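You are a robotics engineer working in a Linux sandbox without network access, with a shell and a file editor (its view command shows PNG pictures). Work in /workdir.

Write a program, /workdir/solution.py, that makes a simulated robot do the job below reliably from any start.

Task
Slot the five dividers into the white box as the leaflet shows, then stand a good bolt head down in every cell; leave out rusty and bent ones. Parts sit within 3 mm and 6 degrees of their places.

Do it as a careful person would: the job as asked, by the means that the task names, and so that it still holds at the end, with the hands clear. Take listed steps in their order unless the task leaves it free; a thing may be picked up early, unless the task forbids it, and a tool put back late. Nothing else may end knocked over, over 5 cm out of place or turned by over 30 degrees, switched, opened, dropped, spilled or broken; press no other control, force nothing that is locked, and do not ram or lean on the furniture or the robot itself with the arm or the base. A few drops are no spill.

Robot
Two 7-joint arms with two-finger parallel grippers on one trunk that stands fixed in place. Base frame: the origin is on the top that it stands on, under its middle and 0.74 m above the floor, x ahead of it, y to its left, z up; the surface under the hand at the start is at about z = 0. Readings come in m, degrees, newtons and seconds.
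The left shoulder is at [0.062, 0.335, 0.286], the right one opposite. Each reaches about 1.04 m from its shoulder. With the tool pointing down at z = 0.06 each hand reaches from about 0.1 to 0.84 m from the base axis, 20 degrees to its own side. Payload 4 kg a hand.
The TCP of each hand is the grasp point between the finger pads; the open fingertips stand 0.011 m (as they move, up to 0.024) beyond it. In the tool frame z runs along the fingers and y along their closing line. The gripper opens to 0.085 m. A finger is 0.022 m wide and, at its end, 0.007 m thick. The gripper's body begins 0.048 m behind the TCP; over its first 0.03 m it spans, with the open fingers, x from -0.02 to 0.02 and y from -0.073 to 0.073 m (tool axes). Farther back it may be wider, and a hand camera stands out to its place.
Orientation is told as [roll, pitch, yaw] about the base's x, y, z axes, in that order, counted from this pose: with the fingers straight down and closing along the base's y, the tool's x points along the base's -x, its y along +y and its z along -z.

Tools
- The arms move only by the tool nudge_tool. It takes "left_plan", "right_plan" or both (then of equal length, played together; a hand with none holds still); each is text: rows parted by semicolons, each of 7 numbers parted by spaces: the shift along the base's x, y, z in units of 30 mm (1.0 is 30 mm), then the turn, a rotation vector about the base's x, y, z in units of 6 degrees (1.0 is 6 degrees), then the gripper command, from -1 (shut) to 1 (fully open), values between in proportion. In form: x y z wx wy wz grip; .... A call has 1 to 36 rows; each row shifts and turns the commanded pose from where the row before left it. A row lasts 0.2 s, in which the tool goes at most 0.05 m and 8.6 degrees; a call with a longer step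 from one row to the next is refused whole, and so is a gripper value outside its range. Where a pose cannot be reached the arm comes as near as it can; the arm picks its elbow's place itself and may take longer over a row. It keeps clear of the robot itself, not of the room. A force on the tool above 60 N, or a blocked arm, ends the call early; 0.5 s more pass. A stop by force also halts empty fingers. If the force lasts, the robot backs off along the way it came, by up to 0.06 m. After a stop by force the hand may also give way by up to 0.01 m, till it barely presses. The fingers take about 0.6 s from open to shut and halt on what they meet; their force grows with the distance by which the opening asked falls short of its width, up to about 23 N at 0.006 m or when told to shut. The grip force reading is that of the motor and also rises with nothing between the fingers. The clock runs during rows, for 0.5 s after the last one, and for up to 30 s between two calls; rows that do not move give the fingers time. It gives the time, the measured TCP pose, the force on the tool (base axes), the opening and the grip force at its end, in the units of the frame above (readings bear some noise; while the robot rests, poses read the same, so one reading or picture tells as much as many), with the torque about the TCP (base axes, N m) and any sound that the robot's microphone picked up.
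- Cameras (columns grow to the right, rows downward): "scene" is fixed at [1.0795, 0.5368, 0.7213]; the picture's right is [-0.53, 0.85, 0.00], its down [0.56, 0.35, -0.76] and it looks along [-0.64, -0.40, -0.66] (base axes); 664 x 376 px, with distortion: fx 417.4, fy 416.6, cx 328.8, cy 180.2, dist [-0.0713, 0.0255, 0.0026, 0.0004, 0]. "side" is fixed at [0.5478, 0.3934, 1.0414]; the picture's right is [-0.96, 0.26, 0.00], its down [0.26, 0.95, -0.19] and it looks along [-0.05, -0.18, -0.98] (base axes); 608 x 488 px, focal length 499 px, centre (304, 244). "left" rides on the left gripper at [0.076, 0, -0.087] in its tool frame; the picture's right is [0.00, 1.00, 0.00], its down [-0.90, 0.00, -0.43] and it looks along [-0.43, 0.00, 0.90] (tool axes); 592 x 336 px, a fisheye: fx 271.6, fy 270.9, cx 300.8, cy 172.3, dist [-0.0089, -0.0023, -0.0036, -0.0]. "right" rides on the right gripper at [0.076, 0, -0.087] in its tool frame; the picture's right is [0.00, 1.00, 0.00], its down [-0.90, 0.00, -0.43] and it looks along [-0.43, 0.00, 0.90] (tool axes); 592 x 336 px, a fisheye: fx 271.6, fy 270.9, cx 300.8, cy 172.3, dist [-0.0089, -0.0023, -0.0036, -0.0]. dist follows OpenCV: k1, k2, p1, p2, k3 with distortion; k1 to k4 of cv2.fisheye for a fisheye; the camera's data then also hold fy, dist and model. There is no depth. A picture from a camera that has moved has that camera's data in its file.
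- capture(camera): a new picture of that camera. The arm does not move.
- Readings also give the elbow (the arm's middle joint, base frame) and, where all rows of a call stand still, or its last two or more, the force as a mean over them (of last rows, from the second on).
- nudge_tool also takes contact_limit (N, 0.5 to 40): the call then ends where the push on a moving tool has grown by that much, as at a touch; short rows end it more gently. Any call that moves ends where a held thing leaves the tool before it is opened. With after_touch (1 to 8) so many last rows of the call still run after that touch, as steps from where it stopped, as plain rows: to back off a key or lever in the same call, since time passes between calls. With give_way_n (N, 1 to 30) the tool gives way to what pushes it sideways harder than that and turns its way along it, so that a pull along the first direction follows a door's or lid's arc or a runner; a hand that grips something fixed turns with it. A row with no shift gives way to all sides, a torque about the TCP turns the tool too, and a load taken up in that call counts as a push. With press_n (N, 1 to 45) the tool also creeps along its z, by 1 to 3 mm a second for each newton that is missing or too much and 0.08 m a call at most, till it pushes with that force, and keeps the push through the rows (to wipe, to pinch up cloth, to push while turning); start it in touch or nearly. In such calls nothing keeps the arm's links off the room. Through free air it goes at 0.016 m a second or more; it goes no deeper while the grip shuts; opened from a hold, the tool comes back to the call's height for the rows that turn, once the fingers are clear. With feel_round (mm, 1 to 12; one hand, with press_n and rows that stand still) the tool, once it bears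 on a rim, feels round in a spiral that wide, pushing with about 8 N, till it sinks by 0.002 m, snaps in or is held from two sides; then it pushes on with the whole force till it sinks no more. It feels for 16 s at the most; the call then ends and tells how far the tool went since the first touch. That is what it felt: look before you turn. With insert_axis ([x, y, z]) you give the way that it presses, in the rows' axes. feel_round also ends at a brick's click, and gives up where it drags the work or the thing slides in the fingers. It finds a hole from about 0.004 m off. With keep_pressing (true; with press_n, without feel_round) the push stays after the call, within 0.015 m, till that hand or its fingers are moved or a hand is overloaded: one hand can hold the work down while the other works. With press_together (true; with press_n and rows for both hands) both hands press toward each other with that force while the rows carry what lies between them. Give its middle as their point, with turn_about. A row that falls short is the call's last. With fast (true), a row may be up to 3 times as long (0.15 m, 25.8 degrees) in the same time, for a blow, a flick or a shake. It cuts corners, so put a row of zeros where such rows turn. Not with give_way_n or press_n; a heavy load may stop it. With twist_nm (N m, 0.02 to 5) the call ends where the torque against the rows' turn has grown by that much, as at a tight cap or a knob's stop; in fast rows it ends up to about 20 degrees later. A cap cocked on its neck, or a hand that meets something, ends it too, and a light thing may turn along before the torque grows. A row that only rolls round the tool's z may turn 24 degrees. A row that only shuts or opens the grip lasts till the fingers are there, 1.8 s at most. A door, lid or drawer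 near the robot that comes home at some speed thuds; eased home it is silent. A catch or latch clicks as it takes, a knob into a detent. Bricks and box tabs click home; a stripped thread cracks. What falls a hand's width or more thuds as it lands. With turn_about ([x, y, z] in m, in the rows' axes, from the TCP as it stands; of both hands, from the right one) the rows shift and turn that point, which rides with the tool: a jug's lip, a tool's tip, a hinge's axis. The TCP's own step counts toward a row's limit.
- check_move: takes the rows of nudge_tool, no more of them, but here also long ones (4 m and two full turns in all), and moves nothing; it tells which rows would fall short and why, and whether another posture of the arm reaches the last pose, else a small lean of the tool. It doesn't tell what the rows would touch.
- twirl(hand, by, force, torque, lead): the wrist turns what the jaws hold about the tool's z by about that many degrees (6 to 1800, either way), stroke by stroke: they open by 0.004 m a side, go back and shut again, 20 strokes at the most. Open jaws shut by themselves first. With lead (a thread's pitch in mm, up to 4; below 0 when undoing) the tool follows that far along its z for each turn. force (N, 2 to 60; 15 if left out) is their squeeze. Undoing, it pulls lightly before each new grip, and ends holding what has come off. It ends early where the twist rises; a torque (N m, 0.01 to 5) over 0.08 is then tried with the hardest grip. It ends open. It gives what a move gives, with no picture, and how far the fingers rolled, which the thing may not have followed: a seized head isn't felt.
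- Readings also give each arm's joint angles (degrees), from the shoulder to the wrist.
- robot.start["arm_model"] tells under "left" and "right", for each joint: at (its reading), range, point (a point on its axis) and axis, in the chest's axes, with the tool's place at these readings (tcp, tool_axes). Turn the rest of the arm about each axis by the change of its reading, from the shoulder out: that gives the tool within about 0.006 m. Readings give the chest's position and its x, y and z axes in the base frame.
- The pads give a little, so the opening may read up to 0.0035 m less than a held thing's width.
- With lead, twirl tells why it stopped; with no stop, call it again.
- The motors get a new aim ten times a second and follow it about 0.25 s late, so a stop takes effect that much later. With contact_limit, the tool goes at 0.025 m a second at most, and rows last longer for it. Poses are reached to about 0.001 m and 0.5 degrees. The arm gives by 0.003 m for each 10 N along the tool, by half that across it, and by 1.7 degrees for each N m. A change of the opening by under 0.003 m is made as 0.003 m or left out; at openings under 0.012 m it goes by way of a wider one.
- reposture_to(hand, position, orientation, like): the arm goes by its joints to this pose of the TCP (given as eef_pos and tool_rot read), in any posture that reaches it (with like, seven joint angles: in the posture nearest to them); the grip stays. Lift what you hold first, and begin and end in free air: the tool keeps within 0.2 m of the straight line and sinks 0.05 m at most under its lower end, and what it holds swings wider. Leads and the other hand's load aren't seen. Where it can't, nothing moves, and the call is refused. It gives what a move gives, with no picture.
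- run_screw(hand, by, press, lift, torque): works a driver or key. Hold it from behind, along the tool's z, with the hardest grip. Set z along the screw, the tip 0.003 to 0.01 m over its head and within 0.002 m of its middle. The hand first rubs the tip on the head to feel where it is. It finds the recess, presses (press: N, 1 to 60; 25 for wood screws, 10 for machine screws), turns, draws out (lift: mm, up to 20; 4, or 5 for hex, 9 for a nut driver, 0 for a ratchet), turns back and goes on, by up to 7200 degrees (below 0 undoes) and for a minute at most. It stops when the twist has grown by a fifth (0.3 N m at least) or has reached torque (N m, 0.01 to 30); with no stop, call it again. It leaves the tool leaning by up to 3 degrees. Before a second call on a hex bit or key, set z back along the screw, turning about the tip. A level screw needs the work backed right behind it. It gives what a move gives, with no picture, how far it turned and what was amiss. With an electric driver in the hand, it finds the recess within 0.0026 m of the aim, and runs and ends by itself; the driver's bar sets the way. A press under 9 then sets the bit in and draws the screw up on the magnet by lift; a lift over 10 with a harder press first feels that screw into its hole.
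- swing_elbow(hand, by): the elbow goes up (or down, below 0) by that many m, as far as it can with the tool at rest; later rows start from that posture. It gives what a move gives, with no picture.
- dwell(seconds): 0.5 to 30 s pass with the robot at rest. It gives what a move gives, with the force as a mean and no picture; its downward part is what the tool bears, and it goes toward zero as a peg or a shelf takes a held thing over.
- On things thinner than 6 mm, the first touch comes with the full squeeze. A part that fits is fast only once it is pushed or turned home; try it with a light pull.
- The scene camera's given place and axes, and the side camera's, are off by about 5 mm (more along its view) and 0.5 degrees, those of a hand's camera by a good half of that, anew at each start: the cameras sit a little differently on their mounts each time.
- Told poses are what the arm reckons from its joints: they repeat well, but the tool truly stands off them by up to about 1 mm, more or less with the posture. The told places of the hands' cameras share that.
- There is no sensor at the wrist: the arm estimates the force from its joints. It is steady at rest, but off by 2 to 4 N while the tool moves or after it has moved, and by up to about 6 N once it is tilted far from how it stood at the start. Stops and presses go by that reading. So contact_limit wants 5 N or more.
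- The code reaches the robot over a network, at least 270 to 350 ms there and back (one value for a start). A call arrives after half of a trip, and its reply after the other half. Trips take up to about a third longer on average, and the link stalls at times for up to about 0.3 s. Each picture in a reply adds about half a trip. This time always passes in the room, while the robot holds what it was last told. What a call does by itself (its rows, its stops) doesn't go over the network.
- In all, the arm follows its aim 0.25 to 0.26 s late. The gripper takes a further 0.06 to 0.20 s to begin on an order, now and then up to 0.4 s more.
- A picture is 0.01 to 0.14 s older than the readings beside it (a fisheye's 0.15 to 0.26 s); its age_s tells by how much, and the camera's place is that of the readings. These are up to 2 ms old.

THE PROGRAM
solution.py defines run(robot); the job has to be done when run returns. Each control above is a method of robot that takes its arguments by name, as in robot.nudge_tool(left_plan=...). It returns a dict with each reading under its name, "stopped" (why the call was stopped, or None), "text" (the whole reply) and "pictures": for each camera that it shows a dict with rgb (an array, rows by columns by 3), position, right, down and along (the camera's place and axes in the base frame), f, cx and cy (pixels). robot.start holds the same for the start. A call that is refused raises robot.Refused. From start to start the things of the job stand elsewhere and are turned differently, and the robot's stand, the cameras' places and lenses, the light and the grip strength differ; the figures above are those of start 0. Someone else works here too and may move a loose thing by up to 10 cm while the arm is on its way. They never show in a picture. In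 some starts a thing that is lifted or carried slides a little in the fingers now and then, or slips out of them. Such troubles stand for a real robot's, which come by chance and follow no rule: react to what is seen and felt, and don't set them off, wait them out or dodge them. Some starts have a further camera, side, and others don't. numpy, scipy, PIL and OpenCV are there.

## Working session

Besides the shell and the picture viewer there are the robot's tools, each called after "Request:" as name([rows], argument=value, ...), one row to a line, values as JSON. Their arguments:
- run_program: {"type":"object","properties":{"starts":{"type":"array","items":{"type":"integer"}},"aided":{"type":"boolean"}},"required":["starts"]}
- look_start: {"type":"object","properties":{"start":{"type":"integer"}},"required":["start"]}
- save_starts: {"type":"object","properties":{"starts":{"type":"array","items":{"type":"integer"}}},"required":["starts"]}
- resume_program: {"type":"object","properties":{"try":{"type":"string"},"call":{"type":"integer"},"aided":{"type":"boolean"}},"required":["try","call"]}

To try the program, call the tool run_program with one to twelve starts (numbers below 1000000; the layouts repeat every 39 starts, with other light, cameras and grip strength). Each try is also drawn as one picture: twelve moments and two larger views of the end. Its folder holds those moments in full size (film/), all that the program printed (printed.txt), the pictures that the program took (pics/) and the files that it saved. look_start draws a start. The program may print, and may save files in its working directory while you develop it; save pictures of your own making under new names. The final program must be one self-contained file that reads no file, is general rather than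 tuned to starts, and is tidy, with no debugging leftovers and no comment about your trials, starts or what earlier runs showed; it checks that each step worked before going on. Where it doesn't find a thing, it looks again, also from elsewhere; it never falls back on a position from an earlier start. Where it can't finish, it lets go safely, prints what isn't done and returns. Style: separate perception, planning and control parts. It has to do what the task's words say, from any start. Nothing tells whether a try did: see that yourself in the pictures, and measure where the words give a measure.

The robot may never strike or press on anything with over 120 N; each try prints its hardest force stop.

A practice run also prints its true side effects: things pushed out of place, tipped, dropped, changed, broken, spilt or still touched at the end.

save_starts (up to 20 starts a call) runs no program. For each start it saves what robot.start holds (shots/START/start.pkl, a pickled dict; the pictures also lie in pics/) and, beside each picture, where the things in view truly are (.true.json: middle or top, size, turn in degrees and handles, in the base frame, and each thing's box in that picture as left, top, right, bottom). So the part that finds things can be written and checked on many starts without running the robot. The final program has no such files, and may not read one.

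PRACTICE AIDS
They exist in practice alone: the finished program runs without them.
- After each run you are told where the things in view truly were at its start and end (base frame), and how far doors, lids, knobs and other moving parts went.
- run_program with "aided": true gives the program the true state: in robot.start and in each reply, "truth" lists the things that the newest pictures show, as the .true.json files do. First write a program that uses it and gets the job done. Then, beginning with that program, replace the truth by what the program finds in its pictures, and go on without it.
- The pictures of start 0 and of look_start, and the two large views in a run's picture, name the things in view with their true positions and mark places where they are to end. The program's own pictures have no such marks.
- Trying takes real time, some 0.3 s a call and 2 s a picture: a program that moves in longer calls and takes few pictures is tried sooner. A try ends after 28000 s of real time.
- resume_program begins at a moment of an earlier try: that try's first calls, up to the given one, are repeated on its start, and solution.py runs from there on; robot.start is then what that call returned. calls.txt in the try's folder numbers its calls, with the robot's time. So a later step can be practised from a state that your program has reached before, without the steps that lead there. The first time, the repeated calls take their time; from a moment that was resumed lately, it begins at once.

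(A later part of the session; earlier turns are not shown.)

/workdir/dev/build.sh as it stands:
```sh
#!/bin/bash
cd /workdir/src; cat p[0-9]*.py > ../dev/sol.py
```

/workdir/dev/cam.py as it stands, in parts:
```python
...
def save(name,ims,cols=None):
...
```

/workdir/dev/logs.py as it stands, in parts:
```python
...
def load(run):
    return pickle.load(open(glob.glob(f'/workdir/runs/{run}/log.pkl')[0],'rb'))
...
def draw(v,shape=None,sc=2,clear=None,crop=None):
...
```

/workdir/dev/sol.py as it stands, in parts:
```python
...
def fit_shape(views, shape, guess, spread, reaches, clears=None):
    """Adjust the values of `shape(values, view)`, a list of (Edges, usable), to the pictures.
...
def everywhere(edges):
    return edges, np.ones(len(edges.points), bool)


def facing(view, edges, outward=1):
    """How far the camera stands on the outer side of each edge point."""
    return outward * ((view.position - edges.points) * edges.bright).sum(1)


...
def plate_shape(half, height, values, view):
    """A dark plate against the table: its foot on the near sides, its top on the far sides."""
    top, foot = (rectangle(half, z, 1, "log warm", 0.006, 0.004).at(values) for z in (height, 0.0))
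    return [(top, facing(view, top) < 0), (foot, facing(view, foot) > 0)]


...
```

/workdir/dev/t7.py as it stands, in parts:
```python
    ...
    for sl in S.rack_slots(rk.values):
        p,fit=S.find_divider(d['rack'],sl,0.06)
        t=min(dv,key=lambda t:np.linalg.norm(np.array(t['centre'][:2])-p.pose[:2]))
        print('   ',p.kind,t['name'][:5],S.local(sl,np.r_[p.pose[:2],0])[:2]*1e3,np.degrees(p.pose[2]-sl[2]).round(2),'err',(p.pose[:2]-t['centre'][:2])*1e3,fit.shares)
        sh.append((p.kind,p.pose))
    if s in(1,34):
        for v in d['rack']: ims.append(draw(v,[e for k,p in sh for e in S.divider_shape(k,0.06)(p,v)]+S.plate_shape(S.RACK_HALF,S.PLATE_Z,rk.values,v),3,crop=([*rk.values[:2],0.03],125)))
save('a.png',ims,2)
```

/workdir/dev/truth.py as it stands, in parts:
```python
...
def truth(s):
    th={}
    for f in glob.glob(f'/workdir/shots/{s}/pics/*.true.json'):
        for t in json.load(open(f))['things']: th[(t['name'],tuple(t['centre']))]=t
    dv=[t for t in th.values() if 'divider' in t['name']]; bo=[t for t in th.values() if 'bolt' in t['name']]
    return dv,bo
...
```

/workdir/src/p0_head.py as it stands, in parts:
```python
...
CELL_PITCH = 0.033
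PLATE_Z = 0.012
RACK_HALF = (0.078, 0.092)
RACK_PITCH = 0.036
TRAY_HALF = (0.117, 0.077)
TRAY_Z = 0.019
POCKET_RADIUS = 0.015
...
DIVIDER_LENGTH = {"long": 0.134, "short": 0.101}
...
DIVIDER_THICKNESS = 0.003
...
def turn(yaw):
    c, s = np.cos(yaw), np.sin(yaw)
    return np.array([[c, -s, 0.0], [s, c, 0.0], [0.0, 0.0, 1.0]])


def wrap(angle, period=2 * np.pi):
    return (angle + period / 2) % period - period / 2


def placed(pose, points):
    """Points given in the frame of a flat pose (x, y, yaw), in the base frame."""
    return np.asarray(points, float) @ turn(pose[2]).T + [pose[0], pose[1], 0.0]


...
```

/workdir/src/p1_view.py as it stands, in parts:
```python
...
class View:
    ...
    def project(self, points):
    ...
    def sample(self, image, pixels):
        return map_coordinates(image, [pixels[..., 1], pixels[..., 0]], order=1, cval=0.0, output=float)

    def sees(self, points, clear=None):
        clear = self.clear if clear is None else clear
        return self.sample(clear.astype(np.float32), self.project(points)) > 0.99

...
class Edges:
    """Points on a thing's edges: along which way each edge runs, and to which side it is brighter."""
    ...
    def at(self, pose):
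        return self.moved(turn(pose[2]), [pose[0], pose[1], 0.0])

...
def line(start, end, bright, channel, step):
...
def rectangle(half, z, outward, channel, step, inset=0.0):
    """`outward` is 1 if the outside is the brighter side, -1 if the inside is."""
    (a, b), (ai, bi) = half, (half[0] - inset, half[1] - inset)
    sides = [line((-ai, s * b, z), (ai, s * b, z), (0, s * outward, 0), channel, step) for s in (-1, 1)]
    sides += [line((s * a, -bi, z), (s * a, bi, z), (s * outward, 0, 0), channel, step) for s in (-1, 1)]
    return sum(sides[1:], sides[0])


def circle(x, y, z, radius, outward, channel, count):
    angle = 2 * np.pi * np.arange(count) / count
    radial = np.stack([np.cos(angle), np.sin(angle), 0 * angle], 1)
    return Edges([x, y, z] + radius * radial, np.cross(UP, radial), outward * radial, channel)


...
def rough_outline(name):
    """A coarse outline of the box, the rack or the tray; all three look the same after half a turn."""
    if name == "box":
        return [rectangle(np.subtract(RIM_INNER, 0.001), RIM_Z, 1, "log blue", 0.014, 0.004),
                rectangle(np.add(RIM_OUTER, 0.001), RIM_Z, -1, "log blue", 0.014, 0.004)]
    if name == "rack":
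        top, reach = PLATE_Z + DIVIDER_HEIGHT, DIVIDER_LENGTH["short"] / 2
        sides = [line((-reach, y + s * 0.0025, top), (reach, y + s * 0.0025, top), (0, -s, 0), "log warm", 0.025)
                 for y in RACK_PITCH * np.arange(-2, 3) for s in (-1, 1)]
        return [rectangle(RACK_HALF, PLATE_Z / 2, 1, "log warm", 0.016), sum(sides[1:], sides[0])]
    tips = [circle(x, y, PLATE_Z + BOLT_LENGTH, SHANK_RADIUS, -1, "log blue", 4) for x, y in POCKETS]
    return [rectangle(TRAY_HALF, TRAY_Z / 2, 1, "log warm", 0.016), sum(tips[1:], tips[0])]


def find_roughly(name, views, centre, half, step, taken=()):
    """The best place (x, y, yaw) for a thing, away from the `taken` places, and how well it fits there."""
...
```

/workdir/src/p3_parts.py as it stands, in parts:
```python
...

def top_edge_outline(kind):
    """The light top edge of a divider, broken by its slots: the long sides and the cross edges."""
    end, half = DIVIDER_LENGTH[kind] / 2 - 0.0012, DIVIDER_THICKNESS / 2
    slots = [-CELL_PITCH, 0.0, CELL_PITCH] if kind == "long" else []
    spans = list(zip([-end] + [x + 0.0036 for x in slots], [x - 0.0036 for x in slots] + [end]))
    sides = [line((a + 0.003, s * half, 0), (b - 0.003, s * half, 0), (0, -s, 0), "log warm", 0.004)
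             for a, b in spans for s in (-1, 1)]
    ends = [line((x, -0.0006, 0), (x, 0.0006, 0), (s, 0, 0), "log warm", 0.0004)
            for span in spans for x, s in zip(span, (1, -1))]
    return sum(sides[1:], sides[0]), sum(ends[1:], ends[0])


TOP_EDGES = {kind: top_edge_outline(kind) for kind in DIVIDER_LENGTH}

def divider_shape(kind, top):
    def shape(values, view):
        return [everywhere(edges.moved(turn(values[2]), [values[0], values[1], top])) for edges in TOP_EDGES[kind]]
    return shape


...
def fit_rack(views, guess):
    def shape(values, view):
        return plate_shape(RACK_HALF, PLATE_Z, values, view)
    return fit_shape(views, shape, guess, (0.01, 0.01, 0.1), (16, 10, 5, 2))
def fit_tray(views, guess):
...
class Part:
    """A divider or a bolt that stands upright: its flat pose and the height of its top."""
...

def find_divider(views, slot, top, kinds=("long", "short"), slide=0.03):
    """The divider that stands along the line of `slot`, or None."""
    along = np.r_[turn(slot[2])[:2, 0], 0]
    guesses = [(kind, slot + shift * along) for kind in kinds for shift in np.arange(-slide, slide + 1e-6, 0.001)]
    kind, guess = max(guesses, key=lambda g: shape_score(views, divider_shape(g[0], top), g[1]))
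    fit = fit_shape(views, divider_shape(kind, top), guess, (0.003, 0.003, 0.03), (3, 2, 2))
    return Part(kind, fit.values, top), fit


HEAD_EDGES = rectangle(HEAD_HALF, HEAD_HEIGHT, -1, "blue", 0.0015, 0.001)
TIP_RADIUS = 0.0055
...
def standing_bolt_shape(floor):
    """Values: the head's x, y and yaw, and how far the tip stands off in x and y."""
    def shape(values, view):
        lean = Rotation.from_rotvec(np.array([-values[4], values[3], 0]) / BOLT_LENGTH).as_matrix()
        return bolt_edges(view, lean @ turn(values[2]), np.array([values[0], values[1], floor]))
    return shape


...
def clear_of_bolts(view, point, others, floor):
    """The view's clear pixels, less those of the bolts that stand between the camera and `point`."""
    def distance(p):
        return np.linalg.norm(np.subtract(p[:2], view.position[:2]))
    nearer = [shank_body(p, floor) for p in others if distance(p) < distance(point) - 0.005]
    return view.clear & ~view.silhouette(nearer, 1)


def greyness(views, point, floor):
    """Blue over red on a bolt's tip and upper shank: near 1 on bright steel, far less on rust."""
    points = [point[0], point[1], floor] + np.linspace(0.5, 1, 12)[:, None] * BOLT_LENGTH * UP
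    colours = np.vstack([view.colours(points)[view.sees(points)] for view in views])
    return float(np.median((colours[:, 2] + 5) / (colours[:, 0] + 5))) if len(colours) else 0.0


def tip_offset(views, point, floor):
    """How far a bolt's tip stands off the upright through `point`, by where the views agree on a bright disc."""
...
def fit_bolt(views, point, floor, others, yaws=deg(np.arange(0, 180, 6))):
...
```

View /workdir/view/a.png

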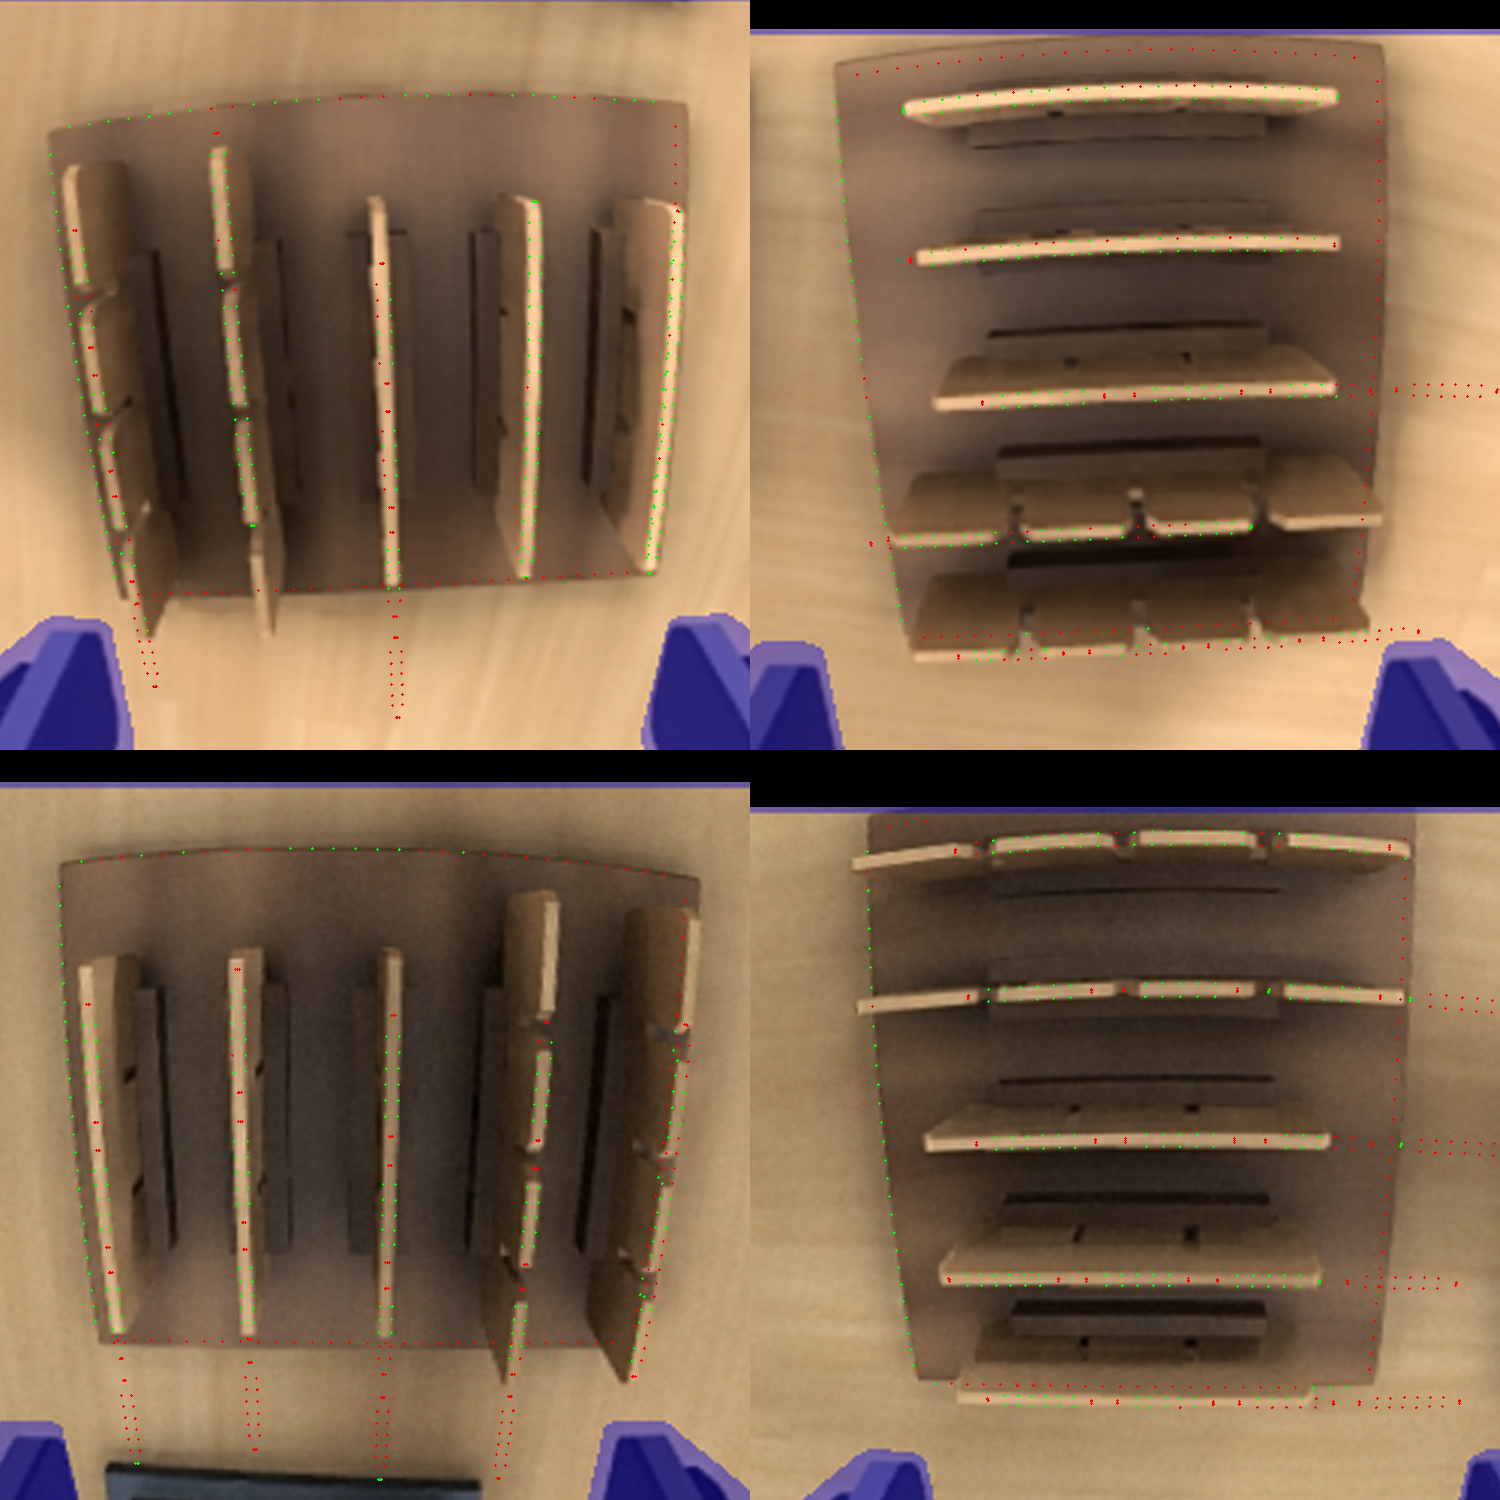

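```bash
cd /workdir/dev; cat > t8.py <<'EOF'
from logs import *
D=pickle.load(open('D.pkl','rb'))
np.set_printoptions(precision=2,suppress=True,linewidth=200)
for s,d in D.items():
    f={'box':d['box']}
    for n in('tray','rack'):
        f[n],q=S.find_roughly(n,[d['high']],(0.5,0),(0.4,0.45),0.003,list(f.values()))
    def mk(half,h):
        base=[S.rectangle(half,z,1,'log warm',0.006,0.004) for z in (h,0)]
        def shape(v,view):
            out=[]
            for e,sg in zip(base,(-1,1)):
                e=S.Edges(e.points+e.bright*[v[3],v[4],0]+(sg<0)*v[5]*S.UP,e.along,e.bright,e.channel).at(v)
                out.append((e,sg*S.facing(view,e)>0))
            return out
        return shape
    r=S.fit_shape(d['rack']+[d['high']],mk(S.RACK_HALF,0.012),[*f['rack'],0,0,0],(.01,.01,.1,.005,.005,.005),(16,10,5,3,2))
    t=S.fit_shape(d['tray']+d['bolt'],mk(S.TRAY_HALF,0.019),[*f['tray'],0,0,0],(.01,.01,.1,.005,.005,.005),(16,10,5,3,2))
    rings=[S.circle(x,y,0,S.POCKET_RADIUS,1,'log warm',12) for x,y in S.POCKETS]; pk=sum(rings[1:],rings[0])
    p=S.fit_shape(d['tray']+d['bolt'],lambda v,view:[S.everywhere(S.Edges(pk.points+v[3]*pk.bright+v[4]*S.UP,pk.along,pk.bright,pk.channel).at(v))],[*t.values[:3],0,0.019],(.01,.01,.1,.005,.005),(4,3,2))
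    k=[1e3,1e3,57.3,1e3,1e3,1e3]
    print(s,r.values*k,r.shares,'\n  ',t.values*k,t.shares,p.values*k[:5],p.shares)
EOF
python3 t8.py
```

```text
0 [757.37 172.23  -0.86   2.12   3.22  -2.19] [0.71 0.98] 
   [280.44 172.03  -0.32   0.37   1.49   3.17] [0.68 1.  ] [280.33 170.78  -0.28   0.    22.81] [0.73]
1 [ 518.53 -195.73  102.13    2.55    4.05   -3.67] [0.74 1.  ] 
   [520.23 270.6   90.12   1.45   1.38   2.16] [0.68 0.95] [519.35 270.69  90.18  -0.07  22.9 ] [0.67]
10 [ 296.46 -143.63   47.63    2.01    3.08   -1.95] [0.86 1.  ] 
   [629.95 177.64  44.85   1.03   1.44   2.97] [0.78 1.  ] [629.43 178.32  44.86   0.1   23.12] [0.77]
11 [ 570.14 -104.45  139.31    2.23    0.62   -2.12] [0.76 1.  ] 
   [248.43 205.35 134.88   0.7    1.63   3.15] [0.64 1.  ] [247.68 204.47 134.92   0.08  22.85] [0.76]
34 [756.46 144.7    2.47   2.17   3.35  -2.25] [0.83 1.  ] 
   [281.09 170.43  -0.16   1.49   1.78   2.51] [0.69 0.91] [280.75 169.5   -0.18  -0.05  23.14] [0.71]
```

```bash
cd /workdir/src; python3 - <<'EOF'
s=open('p0_head.py').read()
s=s.replace("RACK_HALF = (0.078, 0.092)","RACK_HALF = (0.080, 0.095)\nRACK_Z = 0.010").replace("TRAY_HALF = (0.117, 0.077)","TRAY_HALF = (0.118, 0.078)").replace("TRAY_Z = 0.019","TRAY_Z = 0.023")
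open('p0_head.py','w').write(s)
s=open('p1_view.py').read()
s=s.replace("rectangle(RACK_HALF, PLATE_Z / 2,","rectangle(RACK_HALF, RACK_Z / 2,")
open('p1_view.py','w').write(s)
s=open('p3_parts.py').read()
s=s.replace("plate_shape(RACK_HALF, PLATE_Z, values, view)","plate_shape(RACK_HALF, RACK_Z, values, view)")
a=s.index("def top_edge_outline"); b=s.index("TOP_EDGES =")
s=s[:a]+'''def top_spans(kind):
    """The stretches of a divider's light top edge; the long one's is broken by its slots."""
    end = DIVIDER_LENGTH[kind] / 2 - 0.0015
    slots = [-CELL_PITCH, 0.0, CELL_PITCH] if kind == "long" else []
    return list(zip([-end] + [x + 0.004 for x in slots], [x - 0.004 for x in slots] + [end]))


def top_edge_outline(kind):
    spans, half = top_spans(kind), DIVIDER_THICKNESS / 2
    sides = [line((a + 0.003, s * half, 0), (b - 0.003, s * half, 0), (0, -s, 0), "log warm", 0.004)
             for a, b in spans for s in (-1, 1)]
    ends = [line((x, -0.0006, 0), (x, 0.0006, 0), (s, 0, 0), "log warm", 0.0004)
            for span in spans for x, s in zip(span, (1, -1))]
    return sum(sides[1:], sides[0]), sum(ends[1:], ends[0])


'''+s[b:]
a=s.index("def find_divider"); b=s.index("HEAD_EDGES =")
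s=s[:a]+'''def ridge_profile(views, pose, top, xs):
    """How clearly a light, thin top edge shows at each x along the line of `pose` (0..1)."""
    total, count = 0.0, 1e-6
    for view in views:
        left, middle, right = (placed(pose, np.c_[xs, np.full((len(xs), 2), (y, top))]) for y in (-0.003, 0, 0.003))
        light = [view.sample(view.channels["log warm"], view.project(p)) for p in (left, middle, right)]
        ridge = np.mean([np.tanh(np.maximum(light[1] - light[k], 0) / 25) for k in (0, 2)], 0)
        total, count = total + ridge * view.sees(middle), count + view.sees(middle)
    return total / count


def find_divider(views, slot, top, slide=0.03):
    """The divider that stands along the line of `slot`, up to `slide` from its middle, or None."""
    rough = fit_shape(views, lambda values, view: divider_shape("short", top)(values, view)[:1],
                      slot, (0.0001, 0.0001, 0.02) + 0.003 * np.abs(turn(slot[2])[:, 1]), (4, 2)).values
    xs = np.arange(-0.11, 0.11, 0.0005)
    ridge = ridge_profile(views, rough, top, xs)

    def merit(guess):
        solid = np.any([(xs > a + guess[1]) & (xs < b + guess[1]) for a, b in top_spans(guess[0])], 0)
        return (ridge[solid] - 0.35).sum()

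    kind, shift = max(((kind, shift) for kind in DIVIDER_LENGTH for shift in np.arange(-slide, slide + 1e-6, 0.0005)),
                      key=merit)
    guess = np.r_[placed(rough, (shift, 0, 0))[:2], rough[2]]
    fit = fit_shape(views, divider_shape(kind, top), guess, (0.002, 0.002, 0.02), (2.5, 2, 2))
    return Part(kind, fit.values, top), fit, merit((kind, shift)), shift


'''+s[b:]
open('p3_parts.py','w').write(s)
EOF
cd ../dev; ./build.sh; sed -i 's/p,fit=S.find_divider/p,fit,m,shf=S.find_divider/; s/,fit.shares)$/,fit.shares,round(m),round(shf*1e3,1))/; s/S.PLATE_Z,rk/S.RACK_Z,rk/' t7.py; python3 t7.py
cat > t9.py <<'EOF'
from logs import *
from truth import truth
import time
D=pickle.load(open('D.pkl','rb')); ims=[]
np.set_printoptions(precision=2,suppress=True,linewidth=200)
for s,d in D.items():
    dv,bo=truth(s)
    f,q=S.find_roughly('tray',[d['high']],(0.5,0),(0.4,0.45),0.003,[d['box']])
    tr=S.fit_tray(d['tray'],f).values
    P=[S.placed(tr,(*p,0)) for p in S.POCKETS]
    print(s,'grey',np.array([S.greyness(d['tray'],p,0.012) for p in P]))
    print('  tip',np.array([np.linalg.norm(S.tip_offset(d['tray'],p,0.012))*1e3 for p in P]))
    for k,v in zip((0,7,14),d['bolt']):
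        t0=time.time(); fit=S.fit_bolt([v],P[k],0.012,P)
        t=min(bo,key=lambda t:np.linalg.norm(np.array(t['centre'][:2])-P[k][:2]))
        print('   ',k,(fit.values[:2]-P[k][:2])*1e3,(fit.values[:2]-t['centre'][:2])*1e3,np.degrees(S.wrap(fit.values[2]-np.radians(t['yaw']),np.pi)).round(1),fit.values[3:]*1e3,fit.shares,fit.counts,round(time.time()-t0,2))
        ims.append(draw(v,S.standing_bolt_shape(0.012)(fit.values,v),4,S.clear_of_bolts(v,P[k],P,0.012),crop=([*P[k][:2],0.05],45)))
save('a.png',ims,5)
EOF
python3 t9.py
```

```text
tray 0.6 rack 0.76 0 rack [757.38 172.4   -0.88] [0.72 0.  ] tray [280.48 170.87  -0.31] [0.38 0.   0.74]
    long long  [-0.79  0.01] 0.08 err [-0.52  1.43] [0.94 0.56] 105 0.0
    long long  [-0.99 -0.07] 0.03 err [-1.17  1.34] [1.   0.52] 133 -0.5
    short short [-0.54 -0.21] 0.02 err [-0.17  1.2 ] [0.96 0.75] 123 0.5
    short short [-0.48 -0.18] -0.19 err [-0.55  1.22] [0.99 1.  ] 115 0.0
    short short [-0.65 -0.35] -0.28 err [-0.17  1.05] [0.98 0.75] 95 0.5
tray 0.63 rack 0.74 1 rack [ 518.16 -195.51  102.09] [0.8 0. ] tray [519.5  270.46  90.15] [0.33 0.   0.71]
    short short [0.64 0.56] 0.02 err [-2.12  1.06] [0.91 0.75] 114 1.0
    short short [0.49 0.24] -0.03 err [-0.98  1.45] [0.89 0.75] 125 1.0
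    short short [ 0.01 -0.05] -0.07 err [-0.8   0.51] [0.77 0.92] 126 0.5
    long long  [0.48 0.  ] -0.05 err [-1.15  0.42] [0.93 0.67] 124 1.0
    long long  [ 0.97 -0.23] -0.06 err [-1.23  0.41] [0.84 0.38] 83 1.5
tray 0.6 rack 0.74 10 rack [ 296.58 -143.58   47.62] [0.86 0.  ] tray [629.47 178.29  44.83] [0.72 0.   0.79]
    short short [0.67 0.3 ] -0.02 err [-0.    1.58] [0.98 0.92] 124 1.0
    short short [0.73 0.07] -0.08 err [-0.38  1.74] [0.95 0.75] 126 1.0
    short short [ 0.55 -0.1 ] 0.09 err [0.03 0.77] [0.82 0.75] 126 1.0
    long long  [ 0.75 -0.11] -0.07 err [-0.42  1.17] [0.97 0.4 ] 125 1.0
    long long  [ 1.19 -0.41] -0.02 err [0.5  1.55] [0.8 0.4] 78 1.5
tray 0.62 rack 0.71 11 rack [ 568.62 -106.27  139.31] [0.77 0.  ] tray [247.64 204.55 134.88] [0.62 0.   0.79]
    short short [0.52 0.32] -0.05 err [-0.03 -0.58] [0.96 0.75] 121 0.5
    short short [0.27 0.03] 0.04 err [ 0.87 -0.83] [0.99 0.83] 124 0.0
    short short [0.33 0.12] 0.17 err [ 0.29 -0.14] [0.97 1.  ] 125 0.0
    long long  [ 0.56 -0.18] 0.01 err [-0.16 -0.06] [0.97 0.58] 127 0.5
    long long  [ 0.6  -0.37] -0.01 err [ 0.45 -0.19] [0.76 0.54] 69 0.0
tray 0.62 rack 0.72 34 rack [756.43 144.89   2.43] [0.74 0.  ] tray [281.12 169.62  -0.23] [0.56 0.   0.72]
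    long long  [-0.84  0.01] 0.03 err [-0.36 -1.07] [0.89 0.62] 100 -0.5
    long long  [-0.8  -0.07] -0.06 err [ 0.15 -1.19] [0.97 0.62] 128 0.0
    short short [-0.37 -0.22] 0.03 err [ 0.07 -1.35] [1. 1.] 125 0.0
    short short [-0.52 -0.35] -0.03 err [ 0.4  -1.52] [1.   0.75] 117 0.0
    short short [-0.47 -0.49] 0.06 err [-0.07 -1.69] [0.96 0.75] 87 0.0
0 grey [0.98 0.98 0.99 1.   1.02 1.   0.63 0.99 1.   1.   1.   0.61 1.01 1.   1.  ]
  tip [ 0.    0.    0.    0.   10.    0.   24.41  0.    0.    0.    1.   21.19  1.    1.    1.  ]
    0 [-0.12 -0.12] [-45.91   1.26] 1.3 [0.03 0.05] [0.91 0.68 0.  ] [35 28  9] 0.02
    7 [-0.61  0.34] [-0.12  1.22] 0.2 [-0.02  0.28] [0.97 0.93 1.  ] [36 28  9] 0.02
    14 [-0.82  0.79] [-0.06  1.15] -0.4 [0.04 0.24] [0.92 0.89 0.89] [36 28  9] 0.02
1 grey [0.98 0.99 0.96 0.59 1.   0.97 1.   0.96 0.57 0.97 0.98 0.96 0.95 0.96 0.95]
  tip [ 1.    1.    1.   19.42  0.    0.    0.    0.   26.25  1.   10.05  0.    1.    0.    0.  ]
    0 [-0.21  0.43] [-0.48  1.02] 0.0 [0.2 0. ] [0.92 0.93 1.  ] [36 28  9] 0.02
    7 [-0.04  0.36] [-0.54  0.83] 0.2 [0.2  0.01] [0.92 0.89 1.  ] [36 28  9] 0.02
    14 [0.46 0.51] [-0.27 46.85] 1.6 [ 0.23 -0.03] [0.94 0.68 1.  ] [35 28  9] 0.02
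10 grey [1.05 1.06 1.06 0.65 1.04 1.04 1.   1.   0.62 0.99 1.06 1.   1.   1.   1.  ]
  tip [ 1.    1.    1.   28.28  0.    1.41  0.    0.   28.28  0.   11.31  0.    1.    0.    0.  ]
    0 [ 0.49 -0.07] [-0.03  1.9 ] 0.2 [ 0.18 -0.26] [0.94 0.89 0.89] [36 28  9] 0.02
    7 [0.09 0.01] [0.56 1.3 ] 0.1 [ 0.14 -0.33] [0.94 0.93 1.  ] [36 28  9] 0.02
    14 [0.24 0.1 ] [32.7  33.71] 1.5 [ 0.17 -0.2 ] [0.94 0.71 0.89] [36 28  9] 0.02
11 grey [1.06 1.08 1.06 0.66 1.07 1.05 1.01 1.06 0.65 1.   1.05 1.03 1.01 1.01 1.03]
  tip [ 1.    1.41  1.41 21.02  1.    1.    0.    0.   23.32  0.   11.4   0.    1.    1.    0.  ]
    0 [0.29 0.34] [ 0.27 -0.02] -1.0 [ 0.04 -0.05] [0.94 1.   0.44] [36 28  9] 0.02
    7 [0.43 0.29] [ 1.07 -0.16] 0.2 [0.19 0.15] [0.94 1.   1.  ] [36 28  9] 0.02
    14 [0.15 0.18] [-32.56  32.65] 1.3 [0.23 0.12] [0.94 0.46 1.  ] [36 28  9] 0.02
34 grey [0.98 0.98 0.98 0.99 1.   1.   0.63 0.98 1.   0.99 1.   0.61 1.   1.   1.  ]
  tip [ 0.    0.    0.    0.   11.    0.   26.25  0.    0.    0.    0.   21.19  1.    1.    1.  ]
    0 [-0.46  0.08] [-45.54   0.08] 1.3 [-0.02  0.2 ] [0.94 0.61 0.67] [36 28  9] 0.02
    7 [-0.41  0.15] [ 0.72 -0.22] -0.6 [0.05 0.23] [0.89 0.93 1.  ] [36 28  9] 0.02
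    14 [-0.53  0.43] [ 0.8  -0.32] -0.9 [0.13 0.2 ] [0.94 0.96 0.67] [36 28  9] 0.02
```

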